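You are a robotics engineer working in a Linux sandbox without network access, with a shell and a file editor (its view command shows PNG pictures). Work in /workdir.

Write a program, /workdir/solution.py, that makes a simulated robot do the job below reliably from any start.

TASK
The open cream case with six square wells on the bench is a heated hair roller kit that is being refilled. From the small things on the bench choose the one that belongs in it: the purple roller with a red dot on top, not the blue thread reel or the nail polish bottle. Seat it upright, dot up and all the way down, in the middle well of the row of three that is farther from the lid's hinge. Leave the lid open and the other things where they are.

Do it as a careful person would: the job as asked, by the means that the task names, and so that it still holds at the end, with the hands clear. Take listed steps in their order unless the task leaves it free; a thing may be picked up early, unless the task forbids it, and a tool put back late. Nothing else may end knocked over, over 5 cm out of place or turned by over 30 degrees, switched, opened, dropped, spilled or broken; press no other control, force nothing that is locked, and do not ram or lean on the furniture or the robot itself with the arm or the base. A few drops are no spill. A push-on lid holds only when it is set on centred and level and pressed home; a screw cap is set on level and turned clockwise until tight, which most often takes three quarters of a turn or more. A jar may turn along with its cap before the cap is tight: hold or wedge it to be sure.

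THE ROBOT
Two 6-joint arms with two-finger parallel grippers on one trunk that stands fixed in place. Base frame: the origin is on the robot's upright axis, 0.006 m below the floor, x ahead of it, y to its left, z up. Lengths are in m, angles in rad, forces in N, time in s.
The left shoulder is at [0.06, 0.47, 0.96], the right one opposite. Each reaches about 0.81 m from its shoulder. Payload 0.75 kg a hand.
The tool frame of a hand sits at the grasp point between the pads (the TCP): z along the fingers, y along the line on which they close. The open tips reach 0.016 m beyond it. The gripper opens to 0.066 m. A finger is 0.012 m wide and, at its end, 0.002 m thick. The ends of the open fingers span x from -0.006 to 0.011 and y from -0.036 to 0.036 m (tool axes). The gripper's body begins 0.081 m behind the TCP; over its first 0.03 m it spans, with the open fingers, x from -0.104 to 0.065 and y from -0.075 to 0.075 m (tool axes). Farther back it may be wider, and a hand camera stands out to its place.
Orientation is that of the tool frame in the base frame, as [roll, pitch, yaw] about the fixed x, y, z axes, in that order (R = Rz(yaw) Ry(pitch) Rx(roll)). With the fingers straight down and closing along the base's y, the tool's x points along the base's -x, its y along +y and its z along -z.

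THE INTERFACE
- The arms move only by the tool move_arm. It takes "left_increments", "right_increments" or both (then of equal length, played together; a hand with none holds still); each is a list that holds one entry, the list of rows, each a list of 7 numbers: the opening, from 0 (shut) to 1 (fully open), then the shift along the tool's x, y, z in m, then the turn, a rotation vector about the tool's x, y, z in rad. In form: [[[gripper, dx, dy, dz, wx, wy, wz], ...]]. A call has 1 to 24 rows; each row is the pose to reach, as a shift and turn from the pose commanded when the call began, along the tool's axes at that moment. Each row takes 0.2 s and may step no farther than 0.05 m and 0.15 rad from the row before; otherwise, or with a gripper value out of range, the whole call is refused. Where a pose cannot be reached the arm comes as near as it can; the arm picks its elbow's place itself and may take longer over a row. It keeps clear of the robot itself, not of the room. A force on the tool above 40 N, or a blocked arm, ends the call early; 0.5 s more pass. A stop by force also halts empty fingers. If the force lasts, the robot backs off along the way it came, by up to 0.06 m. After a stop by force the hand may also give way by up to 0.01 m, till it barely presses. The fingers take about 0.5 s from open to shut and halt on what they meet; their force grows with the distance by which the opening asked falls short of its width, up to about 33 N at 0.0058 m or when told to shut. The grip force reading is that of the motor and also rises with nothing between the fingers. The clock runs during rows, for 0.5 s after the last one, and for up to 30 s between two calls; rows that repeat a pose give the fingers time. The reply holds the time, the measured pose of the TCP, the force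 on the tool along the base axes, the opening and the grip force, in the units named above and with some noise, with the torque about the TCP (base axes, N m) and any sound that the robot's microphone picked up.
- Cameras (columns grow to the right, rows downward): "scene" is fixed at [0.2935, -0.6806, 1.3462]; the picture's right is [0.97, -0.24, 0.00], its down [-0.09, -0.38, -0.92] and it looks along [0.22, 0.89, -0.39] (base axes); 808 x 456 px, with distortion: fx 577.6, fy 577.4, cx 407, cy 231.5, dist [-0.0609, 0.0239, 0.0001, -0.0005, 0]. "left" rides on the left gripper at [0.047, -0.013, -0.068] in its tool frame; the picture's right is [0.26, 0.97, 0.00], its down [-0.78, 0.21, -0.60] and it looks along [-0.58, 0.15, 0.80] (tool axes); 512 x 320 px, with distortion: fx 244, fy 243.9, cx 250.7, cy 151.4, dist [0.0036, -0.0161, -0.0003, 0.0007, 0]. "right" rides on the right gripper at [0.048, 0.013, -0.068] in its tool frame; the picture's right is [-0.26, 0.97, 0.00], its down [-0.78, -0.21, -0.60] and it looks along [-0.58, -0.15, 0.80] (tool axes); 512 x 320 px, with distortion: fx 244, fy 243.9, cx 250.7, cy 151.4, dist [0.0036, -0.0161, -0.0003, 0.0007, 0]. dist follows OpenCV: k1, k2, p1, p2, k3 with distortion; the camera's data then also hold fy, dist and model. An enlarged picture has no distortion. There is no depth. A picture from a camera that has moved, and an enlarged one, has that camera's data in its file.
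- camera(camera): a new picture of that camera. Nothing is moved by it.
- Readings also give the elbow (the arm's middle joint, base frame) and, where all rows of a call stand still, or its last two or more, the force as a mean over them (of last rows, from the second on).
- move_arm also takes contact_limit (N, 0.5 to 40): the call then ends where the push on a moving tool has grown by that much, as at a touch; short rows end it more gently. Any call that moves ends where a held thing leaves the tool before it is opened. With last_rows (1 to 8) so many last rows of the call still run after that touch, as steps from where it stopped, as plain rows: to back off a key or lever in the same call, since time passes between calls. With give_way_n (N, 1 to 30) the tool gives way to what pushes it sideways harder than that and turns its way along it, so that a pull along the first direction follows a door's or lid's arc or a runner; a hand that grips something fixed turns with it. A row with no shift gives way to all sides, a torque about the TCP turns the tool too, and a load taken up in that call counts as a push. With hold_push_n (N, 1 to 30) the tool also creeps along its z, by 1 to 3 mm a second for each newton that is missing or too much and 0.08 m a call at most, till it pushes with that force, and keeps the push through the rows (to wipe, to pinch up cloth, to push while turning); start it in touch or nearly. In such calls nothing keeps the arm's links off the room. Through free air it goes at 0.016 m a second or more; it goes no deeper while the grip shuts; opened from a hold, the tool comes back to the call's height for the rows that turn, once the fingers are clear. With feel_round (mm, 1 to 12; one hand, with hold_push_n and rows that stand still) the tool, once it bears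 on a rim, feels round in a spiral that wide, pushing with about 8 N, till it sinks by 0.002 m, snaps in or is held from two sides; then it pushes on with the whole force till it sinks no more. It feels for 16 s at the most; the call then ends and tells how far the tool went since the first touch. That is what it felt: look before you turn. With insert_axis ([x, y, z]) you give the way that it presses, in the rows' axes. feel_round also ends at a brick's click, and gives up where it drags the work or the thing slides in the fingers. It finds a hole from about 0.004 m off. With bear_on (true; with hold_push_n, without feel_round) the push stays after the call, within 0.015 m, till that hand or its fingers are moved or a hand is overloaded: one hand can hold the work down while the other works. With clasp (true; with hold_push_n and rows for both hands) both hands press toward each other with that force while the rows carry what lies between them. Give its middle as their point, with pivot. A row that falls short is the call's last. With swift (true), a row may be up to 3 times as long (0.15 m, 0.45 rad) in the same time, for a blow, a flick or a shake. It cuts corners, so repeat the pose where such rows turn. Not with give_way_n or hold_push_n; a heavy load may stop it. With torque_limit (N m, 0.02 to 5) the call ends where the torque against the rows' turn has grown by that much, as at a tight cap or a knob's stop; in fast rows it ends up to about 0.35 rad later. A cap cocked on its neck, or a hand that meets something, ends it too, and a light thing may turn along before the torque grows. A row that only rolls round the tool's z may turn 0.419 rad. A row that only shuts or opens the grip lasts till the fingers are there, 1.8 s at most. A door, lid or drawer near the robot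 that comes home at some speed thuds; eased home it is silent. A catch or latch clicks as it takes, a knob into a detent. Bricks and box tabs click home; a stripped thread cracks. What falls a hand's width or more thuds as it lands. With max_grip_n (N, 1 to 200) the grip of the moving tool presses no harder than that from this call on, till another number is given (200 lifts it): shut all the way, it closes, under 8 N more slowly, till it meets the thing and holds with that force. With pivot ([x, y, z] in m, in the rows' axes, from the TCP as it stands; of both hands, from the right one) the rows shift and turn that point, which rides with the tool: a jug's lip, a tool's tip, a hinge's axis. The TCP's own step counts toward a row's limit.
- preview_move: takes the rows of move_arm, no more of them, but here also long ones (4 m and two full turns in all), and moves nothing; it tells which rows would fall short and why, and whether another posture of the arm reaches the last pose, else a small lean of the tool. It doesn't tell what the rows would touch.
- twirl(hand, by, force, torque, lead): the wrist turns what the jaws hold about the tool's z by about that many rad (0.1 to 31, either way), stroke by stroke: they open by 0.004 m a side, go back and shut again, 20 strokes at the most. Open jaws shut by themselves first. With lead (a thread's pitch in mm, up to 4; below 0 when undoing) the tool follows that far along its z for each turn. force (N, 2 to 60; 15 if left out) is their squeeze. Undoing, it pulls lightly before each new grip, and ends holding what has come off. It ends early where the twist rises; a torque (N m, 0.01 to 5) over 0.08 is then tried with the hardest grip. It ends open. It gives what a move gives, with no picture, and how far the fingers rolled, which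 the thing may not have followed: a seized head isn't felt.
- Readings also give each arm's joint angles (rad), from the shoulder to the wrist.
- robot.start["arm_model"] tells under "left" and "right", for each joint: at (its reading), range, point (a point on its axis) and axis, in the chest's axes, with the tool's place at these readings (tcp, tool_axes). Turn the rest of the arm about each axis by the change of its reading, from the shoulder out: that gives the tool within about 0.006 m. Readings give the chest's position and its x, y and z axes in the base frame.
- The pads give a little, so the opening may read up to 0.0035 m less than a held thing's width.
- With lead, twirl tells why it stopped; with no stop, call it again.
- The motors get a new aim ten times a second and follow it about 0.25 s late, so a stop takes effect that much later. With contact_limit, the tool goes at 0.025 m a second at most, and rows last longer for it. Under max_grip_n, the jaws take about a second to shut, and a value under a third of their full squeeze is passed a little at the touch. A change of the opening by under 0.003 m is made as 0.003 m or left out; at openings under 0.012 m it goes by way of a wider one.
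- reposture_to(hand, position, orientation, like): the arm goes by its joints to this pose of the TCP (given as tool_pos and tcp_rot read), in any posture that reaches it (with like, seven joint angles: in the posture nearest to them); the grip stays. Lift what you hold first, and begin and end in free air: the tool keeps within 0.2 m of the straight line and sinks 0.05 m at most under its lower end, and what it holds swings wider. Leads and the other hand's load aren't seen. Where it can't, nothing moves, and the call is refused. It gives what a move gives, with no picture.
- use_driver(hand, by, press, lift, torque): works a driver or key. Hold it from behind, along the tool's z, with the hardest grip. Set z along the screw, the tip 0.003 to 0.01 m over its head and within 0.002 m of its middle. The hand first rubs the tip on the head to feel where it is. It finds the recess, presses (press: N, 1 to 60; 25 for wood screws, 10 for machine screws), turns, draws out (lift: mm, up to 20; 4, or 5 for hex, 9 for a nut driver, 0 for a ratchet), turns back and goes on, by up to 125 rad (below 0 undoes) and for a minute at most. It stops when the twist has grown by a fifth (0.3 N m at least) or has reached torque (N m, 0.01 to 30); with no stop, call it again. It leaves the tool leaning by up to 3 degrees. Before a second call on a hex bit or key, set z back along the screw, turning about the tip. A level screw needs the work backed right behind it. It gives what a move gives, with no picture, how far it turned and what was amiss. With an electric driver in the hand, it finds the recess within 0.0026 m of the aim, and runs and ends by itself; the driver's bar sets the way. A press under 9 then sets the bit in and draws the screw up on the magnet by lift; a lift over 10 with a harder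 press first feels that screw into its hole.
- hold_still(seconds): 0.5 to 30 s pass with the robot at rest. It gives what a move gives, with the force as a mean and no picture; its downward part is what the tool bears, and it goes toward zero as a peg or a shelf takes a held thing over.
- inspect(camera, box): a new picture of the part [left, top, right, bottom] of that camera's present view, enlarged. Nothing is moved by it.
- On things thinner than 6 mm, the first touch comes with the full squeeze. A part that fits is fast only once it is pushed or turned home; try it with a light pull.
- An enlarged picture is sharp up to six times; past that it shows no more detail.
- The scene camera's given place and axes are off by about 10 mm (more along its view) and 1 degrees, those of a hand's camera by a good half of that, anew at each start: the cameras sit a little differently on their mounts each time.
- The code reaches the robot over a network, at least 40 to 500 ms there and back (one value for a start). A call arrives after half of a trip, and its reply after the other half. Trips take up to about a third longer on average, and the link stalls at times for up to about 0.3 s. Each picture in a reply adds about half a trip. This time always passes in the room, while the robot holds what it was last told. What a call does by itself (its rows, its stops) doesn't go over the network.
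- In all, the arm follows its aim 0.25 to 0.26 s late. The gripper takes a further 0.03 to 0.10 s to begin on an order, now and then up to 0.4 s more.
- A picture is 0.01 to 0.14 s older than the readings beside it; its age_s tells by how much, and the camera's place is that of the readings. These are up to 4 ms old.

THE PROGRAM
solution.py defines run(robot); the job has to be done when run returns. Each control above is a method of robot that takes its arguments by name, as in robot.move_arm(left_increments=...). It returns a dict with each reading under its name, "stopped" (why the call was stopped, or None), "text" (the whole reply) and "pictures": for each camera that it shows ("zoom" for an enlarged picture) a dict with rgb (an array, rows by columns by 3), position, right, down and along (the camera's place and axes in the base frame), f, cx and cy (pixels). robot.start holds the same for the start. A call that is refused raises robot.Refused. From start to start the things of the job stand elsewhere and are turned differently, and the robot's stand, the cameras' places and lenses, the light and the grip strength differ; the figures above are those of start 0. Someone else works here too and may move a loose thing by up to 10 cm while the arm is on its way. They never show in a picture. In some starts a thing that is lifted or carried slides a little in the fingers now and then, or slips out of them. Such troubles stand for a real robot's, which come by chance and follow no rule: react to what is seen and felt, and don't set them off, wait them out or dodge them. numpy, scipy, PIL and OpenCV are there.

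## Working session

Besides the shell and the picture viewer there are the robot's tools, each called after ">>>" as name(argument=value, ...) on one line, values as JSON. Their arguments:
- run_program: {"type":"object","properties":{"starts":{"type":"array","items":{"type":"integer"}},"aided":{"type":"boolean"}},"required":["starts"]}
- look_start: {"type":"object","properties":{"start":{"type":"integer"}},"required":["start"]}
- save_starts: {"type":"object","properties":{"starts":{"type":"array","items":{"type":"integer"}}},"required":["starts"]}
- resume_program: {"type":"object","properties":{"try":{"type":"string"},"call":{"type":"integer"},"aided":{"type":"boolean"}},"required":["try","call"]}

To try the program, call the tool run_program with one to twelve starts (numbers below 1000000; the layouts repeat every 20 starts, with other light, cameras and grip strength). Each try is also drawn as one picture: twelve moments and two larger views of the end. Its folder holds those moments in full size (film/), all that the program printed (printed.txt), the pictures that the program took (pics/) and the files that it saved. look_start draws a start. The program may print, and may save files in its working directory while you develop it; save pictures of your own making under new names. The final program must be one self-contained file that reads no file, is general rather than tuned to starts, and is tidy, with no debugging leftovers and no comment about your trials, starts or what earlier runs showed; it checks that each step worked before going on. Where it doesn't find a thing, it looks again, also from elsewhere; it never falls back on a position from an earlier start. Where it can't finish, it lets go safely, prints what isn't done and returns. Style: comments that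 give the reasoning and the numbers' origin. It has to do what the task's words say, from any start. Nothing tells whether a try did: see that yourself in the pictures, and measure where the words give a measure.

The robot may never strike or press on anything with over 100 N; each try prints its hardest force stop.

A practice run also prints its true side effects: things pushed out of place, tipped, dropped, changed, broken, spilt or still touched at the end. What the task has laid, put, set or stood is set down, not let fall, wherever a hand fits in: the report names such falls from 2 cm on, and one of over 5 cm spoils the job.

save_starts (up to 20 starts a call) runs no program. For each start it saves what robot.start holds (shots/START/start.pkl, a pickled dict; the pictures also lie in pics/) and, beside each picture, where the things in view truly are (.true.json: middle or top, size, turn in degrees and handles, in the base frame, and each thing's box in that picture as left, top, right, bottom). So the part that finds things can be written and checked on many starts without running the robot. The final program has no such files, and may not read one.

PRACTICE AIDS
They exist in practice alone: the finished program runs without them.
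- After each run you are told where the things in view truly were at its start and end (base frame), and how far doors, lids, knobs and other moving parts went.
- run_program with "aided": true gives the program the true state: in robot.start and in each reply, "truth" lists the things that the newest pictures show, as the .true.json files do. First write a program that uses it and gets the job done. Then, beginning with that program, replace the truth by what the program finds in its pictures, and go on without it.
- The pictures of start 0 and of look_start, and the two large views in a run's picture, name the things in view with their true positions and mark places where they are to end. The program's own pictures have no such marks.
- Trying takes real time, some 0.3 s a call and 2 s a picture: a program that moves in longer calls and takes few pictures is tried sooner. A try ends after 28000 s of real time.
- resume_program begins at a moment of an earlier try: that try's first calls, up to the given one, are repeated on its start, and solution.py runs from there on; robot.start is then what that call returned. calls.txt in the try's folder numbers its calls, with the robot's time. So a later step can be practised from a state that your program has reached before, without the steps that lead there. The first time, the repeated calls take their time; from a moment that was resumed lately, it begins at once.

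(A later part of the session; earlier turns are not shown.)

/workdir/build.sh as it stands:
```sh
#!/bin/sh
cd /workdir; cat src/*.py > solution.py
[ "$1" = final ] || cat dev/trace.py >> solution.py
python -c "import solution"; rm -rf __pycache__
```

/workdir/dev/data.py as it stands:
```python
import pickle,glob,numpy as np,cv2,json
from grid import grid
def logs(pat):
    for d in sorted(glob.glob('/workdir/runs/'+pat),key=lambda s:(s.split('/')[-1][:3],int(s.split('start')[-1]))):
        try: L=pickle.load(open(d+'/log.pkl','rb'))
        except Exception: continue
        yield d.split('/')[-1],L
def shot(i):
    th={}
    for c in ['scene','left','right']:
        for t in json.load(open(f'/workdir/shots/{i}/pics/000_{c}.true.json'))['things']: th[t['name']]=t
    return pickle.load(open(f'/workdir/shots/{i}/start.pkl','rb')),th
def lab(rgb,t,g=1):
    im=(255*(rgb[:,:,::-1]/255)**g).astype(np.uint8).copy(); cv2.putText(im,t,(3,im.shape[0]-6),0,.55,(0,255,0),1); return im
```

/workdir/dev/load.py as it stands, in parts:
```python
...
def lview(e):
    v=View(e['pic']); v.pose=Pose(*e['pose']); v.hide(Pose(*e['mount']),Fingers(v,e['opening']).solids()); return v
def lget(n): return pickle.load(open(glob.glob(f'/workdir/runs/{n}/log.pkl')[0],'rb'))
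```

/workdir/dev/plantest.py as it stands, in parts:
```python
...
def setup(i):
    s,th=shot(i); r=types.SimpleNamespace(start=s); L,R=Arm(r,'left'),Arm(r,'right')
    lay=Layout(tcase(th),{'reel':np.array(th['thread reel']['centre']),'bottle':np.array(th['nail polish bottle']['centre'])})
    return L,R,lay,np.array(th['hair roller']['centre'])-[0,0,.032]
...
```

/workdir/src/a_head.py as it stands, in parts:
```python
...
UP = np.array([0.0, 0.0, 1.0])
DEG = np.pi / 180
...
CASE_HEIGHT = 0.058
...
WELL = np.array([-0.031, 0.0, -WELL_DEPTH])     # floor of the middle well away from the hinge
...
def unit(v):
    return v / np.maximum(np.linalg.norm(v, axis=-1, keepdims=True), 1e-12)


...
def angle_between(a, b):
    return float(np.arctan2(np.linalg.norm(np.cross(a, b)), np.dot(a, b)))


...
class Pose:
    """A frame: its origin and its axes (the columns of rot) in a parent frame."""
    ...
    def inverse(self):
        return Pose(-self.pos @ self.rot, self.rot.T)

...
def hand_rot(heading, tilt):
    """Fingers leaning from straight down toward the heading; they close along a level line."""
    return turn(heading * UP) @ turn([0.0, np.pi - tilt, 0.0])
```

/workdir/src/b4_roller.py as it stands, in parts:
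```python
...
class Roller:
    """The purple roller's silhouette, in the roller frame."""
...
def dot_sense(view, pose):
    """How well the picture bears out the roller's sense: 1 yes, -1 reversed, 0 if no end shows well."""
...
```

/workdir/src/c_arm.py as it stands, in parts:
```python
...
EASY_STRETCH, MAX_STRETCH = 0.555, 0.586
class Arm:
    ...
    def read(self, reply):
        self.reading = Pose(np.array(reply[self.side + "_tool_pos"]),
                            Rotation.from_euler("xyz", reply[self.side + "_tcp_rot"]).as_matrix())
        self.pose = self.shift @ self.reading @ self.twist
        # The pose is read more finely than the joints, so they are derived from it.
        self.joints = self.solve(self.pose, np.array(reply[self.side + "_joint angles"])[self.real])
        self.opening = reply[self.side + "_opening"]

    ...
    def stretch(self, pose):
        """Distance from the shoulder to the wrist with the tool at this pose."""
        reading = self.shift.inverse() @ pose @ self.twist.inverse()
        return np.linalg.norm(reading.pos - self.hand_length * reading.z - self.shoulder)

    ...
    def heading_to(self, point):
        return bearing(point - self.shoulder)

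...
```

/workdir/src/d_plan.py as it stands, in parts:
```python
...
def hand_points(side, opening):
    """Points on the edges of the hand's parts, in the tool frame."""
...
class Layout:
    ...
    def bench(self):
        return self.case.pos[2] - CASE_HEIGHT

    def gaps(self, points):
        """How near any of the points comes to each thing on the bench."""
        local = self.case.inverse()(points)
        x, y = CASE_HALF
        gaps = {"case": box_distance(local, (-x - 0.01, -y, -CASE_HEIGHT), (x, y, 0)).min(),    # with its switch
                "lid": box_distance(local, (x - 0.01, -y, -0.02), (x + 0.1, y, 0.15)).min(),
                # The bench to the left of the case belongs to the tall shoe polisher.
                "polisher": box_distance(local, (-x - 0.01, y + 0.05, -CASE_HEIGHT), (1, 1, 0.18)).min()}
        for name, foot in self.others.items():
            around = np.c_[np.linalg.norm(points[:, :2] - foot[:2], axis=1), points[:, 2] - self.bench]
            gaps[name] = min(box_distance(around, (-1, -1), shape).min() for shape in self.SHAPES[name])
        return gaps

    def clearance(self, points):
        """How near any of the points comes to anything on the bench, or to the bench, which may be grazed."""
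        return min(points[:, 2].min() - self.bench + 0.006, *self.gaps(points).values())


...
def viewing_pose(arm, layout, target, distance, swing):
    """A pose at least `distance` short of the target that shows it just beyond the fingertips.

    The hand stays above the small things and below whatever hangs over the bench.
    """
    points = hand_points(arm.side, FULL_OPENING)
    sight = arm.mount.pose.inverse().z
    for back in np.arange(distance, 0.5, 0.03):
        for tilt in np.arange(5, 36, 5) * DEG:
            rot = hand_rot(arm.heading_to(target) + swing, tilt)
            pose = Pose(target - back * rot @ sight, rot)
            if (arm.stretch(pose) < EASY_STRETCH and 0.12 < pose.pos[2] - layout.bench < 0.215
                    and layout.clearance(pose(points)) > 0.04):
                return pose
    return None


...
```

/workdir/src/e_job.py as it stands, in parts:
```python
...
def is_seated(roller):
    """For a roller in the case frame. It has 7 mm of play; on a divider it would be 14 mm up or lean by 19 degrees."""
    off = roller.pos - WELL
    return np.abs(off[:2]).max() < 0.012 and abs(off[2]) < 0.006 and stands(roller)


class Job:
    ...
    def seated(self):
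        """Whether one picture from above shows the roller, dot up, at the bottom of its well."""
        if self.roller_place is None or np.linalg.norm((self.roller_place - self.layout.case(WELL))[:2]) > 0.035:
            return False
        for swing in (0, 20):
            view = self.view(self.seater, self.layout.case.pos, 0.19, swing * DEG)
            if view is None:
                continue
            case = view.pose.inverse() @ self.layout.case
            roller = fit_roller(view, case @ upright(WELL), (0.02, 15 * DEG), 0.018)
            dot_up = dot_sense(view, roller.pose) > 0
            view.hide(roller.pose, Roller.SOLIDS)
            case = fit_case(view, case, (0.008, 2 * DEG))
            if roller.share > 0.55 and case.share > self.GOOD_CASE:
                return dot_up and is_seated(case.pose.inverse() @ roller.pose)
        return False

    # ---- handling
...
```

```bash
cd /workdir/runs && for s in 44 50 51 62 72; do echo $s $(grep -c "'seated'" 011_start$s/trace.txt); done; grep -n "GRIP\|PLAN\|CAL\|survey" 011_start44/trace.txt | head -16 | cut -c1-170; grep -h "seated" 011_start{47,56,57,58,66,73,74}/trace.txt | cut -c1-170
```

```text
44 28
50 26
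51 28
62 26
72 30
1:#2 ['survey_case'] case 0.82 1.00 [595.9 117.6 900.8] [ 1.5 -0.2]
3:#3 ['survey_case'] case 0.64 0.99 [643.2 56. 882. ] [-0.9 -3.1]
5:#4 ['survey_case'] case 0.81 1.00 [597.5 111.2 899.5] [2. 0.8]
6:CAL left [0. 0. 0.] [-0.1 -1.4 2.2] mount 0.98
12:CAL right [-3. 7.9 -4. ] [ 1.2 1.3 -1.1] mount 0.95
36:PLAN right bench 0.1+17.0 t35 0.066 [465 62 891] {'reel': [431, -2], 'bottle': [438, -112]}
41:GRIP right 0.0 0.0395
49:GRIP right 0.056 0.0557
56:PLAN left seats 1.2+0.8 t35 0.066 [568 104 943] {'reel': [431, -2], 'bottle': [438, -112]}
61:GRIP left 0.0 0.0399
79:GRIP left 0.066 0.0659
92:PLAN left seats 1.1+0.8 t35 0.066 [568 104 943] {'reel': [431, -2], 'bottle': [438, -112]}
99:GRIP left 0.0 0.0395
120:GRIP left 0.066 0.0655
133:PLAN left seats 1.2+0.8 t35 0.066 [568 104 943] {'reel': [431, -2], 'bottle': [438, -112]}
138:GRIP left 0.0 0.0397
#16 ['seated'] roller 0.87 1.00 [525.2 121.3 883.3] [ 1.3 -0.8]
#16 ['seated'] case 0.87 0.71 [555.5 121.3 897. ] [ 0.5 -0.4] OFF [ 0.9 -1.1 0.1] [ 0.8 -0.4]
#18 ['seated'] roller 0.86 1.00 [527.3 124. 886.6] [-0.2 0.6]
#18 ['seated'] case 0.88 0.74 [557.5 126.7 898.9] [-0.4 1.1] OFF [ 0.6 -1.9 1.9] [ 0.1 -0.5]
#25 ['seated'] roller 0.92 1.00 [557.1 82. 903.9] [-0.9 2. ]
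#25 ['seated'] case 0.84 0.64 [589.1 79.7 917.5] [-2.3 2.8] OFF [-1.6 -0.5 1.8] [ 1.5 -0.7]
#18 ['seated'] roller 0.89 1.00 [529.1 101.6 897.9] [ 1.3 -1.1]
#18 ['seated'] case 0.85 0.68 [561.2 97.7 909.6] [ 0.2 -0.2] OFF [-1.3 0.7 2.1] [ 1.2 -0.8]
#20 ['seated'] roller 0.85 1.00 [558.5 199.4 896.3] [-0.5 1. ]
#20 ['seated'] case 0.88 0.71 [588.4 204.5 910.3] [-1. 1.3] OFF [ 0.5 -1.1 0.4] [ 0.5 -0.3]
#32 ['seated'] roller 0.66 1.00 [570. 51.9 898.9] [-1.1 0.4]
#32 ['seated'] case 0.83 0.60 [604.6 49. 910.5] [-1.6 1.3] OFF [-4. 0.4 3.4] [ 0.6 -0.9]
#44 ['seated'] roller 0.66 1.00 [572.3 51.7 898.3] [-1.4 0.7]
#44 ['seated'] case 0.81 0.62 [604.5 48.9 910.6] [-1.6 1.2] OFF [-1.7 0.3 2.7] [ 0.2 -0.5]
#20 ['seated'] roller 0.71 1.00 [515.3 93.9 902. ] [0.2 0.3]
#20 ['seated'] case 0.76 0.64 [546.3 92.4 913.7] [-1.1 1.3] OFF [-0.3 -0.3 2.9] [ 1.4 -0.9]
#31 ['seated'] roller 0.68 1.00 [519.2 93.1 900.7] [-1.6 1.1]
#31 ['seated'] case 0.73 0.64 [546.2 93.2 914. ] [-1. 1.2] OFF [ 3.8 -1.6 1.2] [-0.5 -0. ]
```

```bash
cd /workdir/runs && for s in 44 50 51 62 72; do grep "'seated'" 011_start$s/trace.txt | head -4| cut -c1-150; done; sed -n 74,91p 011_start44/trace.txt | cut -c1-130; cat ../dev/ov.py
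```

```text
#27 ['seated'] roller 0.62 1.00 [580.9 96.1 891.3] [-1.5 1.6]
#27 ['seated'] case 0.80 0.66 [609.9 99.7 903.7] [-0.1 1.8] OFF [ 1.9 -3.1 1.5] [-1.4 -0.2]
#41 ['seated'] roller 0.65 1.00 [578.5 97.4 890.9] [-1.3 1.3]
#41 ['seated'] case 0.77 0.66 [609.7 99.8 903. ] [-0. 1.6] OFF [-0.2 -1.9 1.8] [-1.2 -0.3]
#28 ['seated'] roller 0.59 1.00 [496.9 70.8 872.4] [ 0.2 -4.4]
#28 ['seated'] case 0.76 0.68 [532.6 68.5 884.1] [ 0.7 -4.4] OFF [-4.5 -1.2 1.7] [-0.6 -0. ]
#41 ['seated'] roller 0.65 1.00 [499.6 71.2 871.5] [ 0.2 -4.5]
#41 ['seated'] case 0.74 0.68 [532.2 68.7 883.3] [ 0.7 -4.4] OFF [-1.4 -0.9 1.7] [-0.5 -0.1]
#25 ['seated'] roller 0.76 1.00 [518.5 87.2 898.3] [-0.5 0.3]
#25 ['seated'] case 0.81 0.63 [548. 94.4 911.7] [-1. 0.5] OFF [ 0.7 -3.6 1. ] [ 0.5 -0.2]
#40 ['seated'] roller 0.73 1.00 [518.2 87.6 898.5] [-0.8 0.1]
#40 ['seated'] case 0.83 0.62 [546.8 95. 912.2] [-0.9 0.5] OFF [ 1.6 -3.8 0.6] [ 0.1 -0.4]
#28 ['seated'] roller 0.68 1.00 [501.4 101.2 880.4] [ 0.8 -1. ]
#28 ['seated'] case 0.79 0.63 [538.4 99.2 892. ] [-0.1 0.1] OFF [-6.1 0.5 2.4] [ 0.9 -1.1]
#40 ['seated'] roller 0.75 1.00 [506.5 100.1 879.9] [ 0.9 -1.1]
#40 ['seated'] case 0.79 0.64 [538.2 99.6 891.7] [-0. -0.] OFF [-0.8 -0.8 2.2] [ 1. -1.1]
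#26 ['seated'] roller 0.72 1.00 [511. 167.2 898.4] [-1.3 0.7]
#26 ['seated'] case 0.78 0.63 [539.8 173.5 911. ] [-0.8 1. ] OFF [ 1.6 -3.2 1.7] [-0.5 -0.3]
#37 ['seated'] roller 0.72 1.00 [509.2 169.2 899.6] [-0.6 0.4]
#37 ['seated'] case 0.72 0.62 [532.9 176.2 914.7] [0.1 0.2] OFF [ 6.7 -4.1 -1.2] [-0.6 0.3]
#25 ['seat'] case 0.63 0.38 [602.4 100.5 906.8] [0.5 1.3] OFF [-0.1 -0.2 5.6] [ 0.8 -0.5]
move l [570 100 943] t35 s540 err [0.4 0.2 1.8]
move l [570 100 940] t35 s539 err [ 1.3 -0.4 3.9]
#26 ['seat'] roller 0.91 0.68 [573. 98.6 893.8] [0.8 0.9]
#26 ['seat'] case 0.63 0.37 [603.2 101.3 906.7] [0.8 1.2] OFF [ 1. -1.9 0.7] [-0. -0.3]
GRIP left 0.066 0.0659
move l [ 530 129 1039] t35 s528 err [ 1. 3.4 -1.2]
move l [443 176 984] t29 s436 err [ 1. -1. 0.2]
#27 ['seated'] roller 0.62 1.00 [580.9 96.1 891.3] [-1.5 1.6]
#27 ['seated'] case 0.80 0.66 [609.9 99.7 903.7] [-0.1 1.8] OFF [ 1.9 -3.1 1.5] [-1.4 -0.2]
move l [ 457 155 1022] t15 s526 err [-0.7 1. 1.1]
#28 spot bottle[ 444 -134]? reel[440 -21] roller[634 68]
#28 ['see_roller'] roller 0.88 1.00 [571.7 97.8 894. ] [1.5 0.6]
#28 spot bottle[ 444 -134]? reel[440 -21]
move l [ 478 137 1016] t15 s548 err [-0.1 1. -0.8]
#29 spot reel[439 -21]? roller[628 73]
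#29 ['see_roller'] roller 0.88 1.00 [570.8 97.5 894. ] [1.6 0.5]
#29 spot reel[439 -21]?
from load import *
ims=[]
for a in sys.argv[3:]:
    n,ks=a.split(':'); L=lget(n.replace('_','_start'))
    for k in map(int,ks.split(',')):
        e=L[k]; v=lview(e); im=lab(v.rgb,f'{n} #{k} {e["tag"]}',.8)
        for kind,p,s in e['fits']: draw(im,v,(Case if kind=='case' else Roller)(v),Pose(*p),(0,255,255) if kind=='case' else (0,255,0))
        ims.append(im)
grid(ims,int(sys.argv[1]),'a.png',int(sys.argv[2]))
```

```bash
cd /workdir/dev && python ov.py 3 420 011_44:27,3 011_50:28 011_73:32,44 011_47:16; python - <<'E'
from load import *
for n,k in(('011_start44',27),('011_start50',28),('011_start51',25),('011_start62',28),('011_start73',32),('011_start73',44),('011_start47',16),('011_start56',18)):
    e=lget(n)[k]; v=lview(e); p=Pose(*e['fits'][0][1]); print(n,k,dot_sense(v,p),'%.2f'%unit(p.inverse().pos-Roller.MIDDLE)[2])
E
```

```text
011_start44 27 0 0.40
011_start50 28 0 0.32
011_start51 25 0 0.38
011_start62 28 0 0.36
011_start73 32 0 0.45
011_start73 44 1 0.46
011_start47 16 1 0.75
011_start56 18 1 0.77
```

View /workdir/dev/a.png

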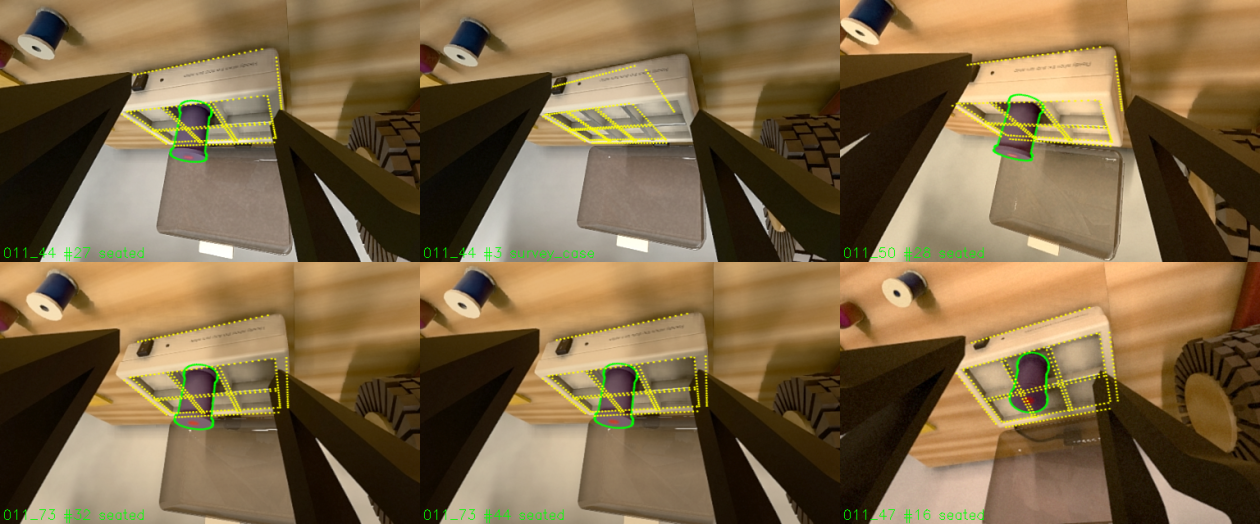

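```bash
cd /workdir && python - <<'E'
def sub(f,a,b):
    s=open(f).read(); assert s.count(a)==1,(f,a,s.count(a)); open(f,'w').write(s.replace(a,b))
sub('src/d_plan.py','''(-x - 0.01, y + 0.05, -CASE_HEIGHT), (1, 1, 0.18)).min()}''','''(0.02 - x, y + 0.075, -CASE_HEIGHT), (1, 1, 0.18)).min()}''')
sub('src/d_plan.py','''    The hand stays above the small things and below whatever hangs over the bench.
    """''','''    Near and steep views come first. The hand stays above the small things and below
    whatever hangs over the bench.
    """''')
sub('src/d_plan.py','''    for back in np.arange(distance, 0.5, 0.03):
        for tilt in np.arange(5, 36, 5) * DEG:
            rot = hand_rot(arm.heading_to(target) + swing, tilt)
            pose = Pose(target - back * rot @ sight, rot)
            if (arm.stretch(pose) < EASY_STRETCH and 0.12 < pose.pos[2] - layout.bench < 0.215
                    and layout.clearance(pose(points)) > 0.04):
                return pose
''','''    for back, tilt in sorted(product(range(12), range(1, 8)), key=sum):
        rot = hand_rot(arm.heading_to(target) + swing, tilt * 5 * DEG)
        pose = Pose(target - (distance + 0.03 * back) * rot @ sight, rot)
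        if (arm.stretch(pose) < EASY_STRETCH and 0.12 < pose.pos[2] - layout.bench < 0.215
                and layout.clearance(pose(points)) > 0.04):
            return pose
''')
sub('src/e_job.py','''        """Whether one picture from above shows the roller, dot up, at the bottom of its well."""
        if self.roller_place is None or np.linalg.norm((self.roller_place - self.layout.case(WELL))[:2]) > 0.035:
            return False
        for swing in (0, 20):
''','''        """Whether a picture from above shows the roller, dot up, at the bottom of its well."""
        if self.roller_place is None or np.linalg.norm((self.roller_place - self.layout.case(WELL))[:2]) > 0.035:
            return False
        verdict = False
        for swing in (0, 20, -20):
''')
sub('src/e_job.py','''            dot_up = dot_sense(view, roller.pose) > 0
''','''            sense = dot_sense(view, roller.pose)
''')
sub('src/e_job.py','''                return dot_up and is_seated(case.pose.inverse() @ roller.pose)
        return False
''','''                verdict = sense >= 0 and is_seated(case.pose.inverse() @ roller.pose)
                if verdict and sense:
                    break
        return verdict
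''')
E
cd dev; python - <<'E'
from plantest import *
for i in range(20):
    L,R,lay,foot=setup(i); o=[]
    for a,t,d,sw in[(L,lay.case.pos,.19,0),(L,lay.case.pos,.27,20),(L,lay.case.pos,.19,20),(L,lay.case.pos,.19,-20),(R,lay.case.pos,.19,0),(R,foot+.03*UP,.16,0),(L,foot+.03*UP,.16,0)]:
        p=viewing_pose(a,lay,t,d,sw*DEG)
        o.append('None' if p is None else 't%d b%d g%d'%(round(angle_between(-UP,p.z)/DEG),round(np.linalg.norm(p.pos-t)*100),100*lay.gaps(p(hand_points(a.side,.066)))['polisher']))
    print(i,*o,sep=' | ')
E
```

```text
0 | t20 b19 g8 | t20 b27 g19 | t25 b19 g14 | t15 b25 g5 | t30 b22 g26 | t5 b16 g35 | t25 b22 g23
1 | t5 b19 g7 | t20 b27 g17 | t10 b19 g11 | t15 b25 g4 | t30 b19 g23 | t5 b16 g35 | t15 b19 g23
2 | t5 b19 g7 | t20 b27 g17 | t10 b19 g11 | t25 b25 g4 | t25 b19 g22 | t10 b16 g38 | t30 b25 g18
3 | t10 b19 g7 | t20 b27 g17 | t15 b19 g11 | t20 b25 g4 | t35 b22 g26 | t15 b16 g32 | t15 b16 g19
4 | t15 b19 g6 | t20 b27 g18 | t20 b19 g12 | t20 b25 g4 | t30 b19 g23 | t10 b16 g36 | t30 b22 g19
5 | t10 b19 g6 | t20 b27 g17 | t10 b19 g10 | t20 b28 g5 | t35 b19 g24 | t20 b19 g34 | t25 b19 g14
6 | t5 b19 g8 | t20 b27 g18 | t10 b19 g12 | t5 b19 g4 | t35 b25 g30 | t10 b16 g36 | t5 b16 g24
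7 | t5 b19 g7 | t20 b27 g18 | t10 b19 g11 | t15 b25 g4 | t30 b19 g24 | t5 b16 g31 | t15 b16 g20
8 | t10 b19 g6 | t20 b27 g16 | t10 b19 g10 | t20 b28 g5 | t30 b19 g23 | t10 b16 g38 | t25 b22 g20
9 | t10 b19 g7 | t20 b27 g18 | t15 b19 g12 | t15 b25 g4 | t30 b19 g23 | t10 b16 g31 | t20 b19 g17
10 | t5 b19 g6 | t20 b27 g16 | t10 b19 g10 | t25 b28 g5 | t25 b19 g22 | t15 b16 g34 | t30 b22 g14
11 | t10 b19 g5 | t20 b27 g15 | t10 b19 g10 | t20 b28 g4 | t25 b19 g21 | t20 b19 g32 | t30 b25 g10
12 | t5 b19 g6 | t20 b27 g17 | t5 b19 g10 | t20 b28 g5 | t30 b22 g26 | t15 b16 g36 | t20 b19 g18
13 | t15 b19 g7 | t20 b27 g18 | t20 b19 g13 | t15 b25 g5 | t25 b19 g22 | t5 b16 g33 | t30 b25 g19
14 | t10 b19 g7 | t20 b27 g18 | t10 b19 g11 | t20 b25 g4 | t25 b19 g23 | t5 b16 g29 | t15 b16 g18
15 | t15 b19 g7 | t20 b27 g19 | t20 b19 g13 | t15 b25 g5 | t30 b19 g24 | t25 b19 g34 | t30 b25 g13
16 | t5 b19 g7 | t20 b27 g17 | t10 b19 g11 | t20 b25 g4 | t30 b19 g23 | t5 b16 g34 | t15 b16 g23
17 | t15 b19 g8 | t20 b27 g19 | t15 b19 g13 | t10 b22 g5 | t30 b19 g24 | t5 b16 g29 | t20 b16 g19
18 | t10 b19 g7 | t20 b27 g19 | t15 b19 g12 | t10 b22 g4 | t30 b19 g24 | t5 b16 g30 | t15 b16 g20
19 | t5 b19 g6 | t20 b27 g16 | t10 b19 g10 | t25 b28 g4 | t25 b19 g22 | t5 b16 g38 | t25 b19 g22
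```

```bash
cd /workdir && ./build.sh
```

```text
(no output)
```

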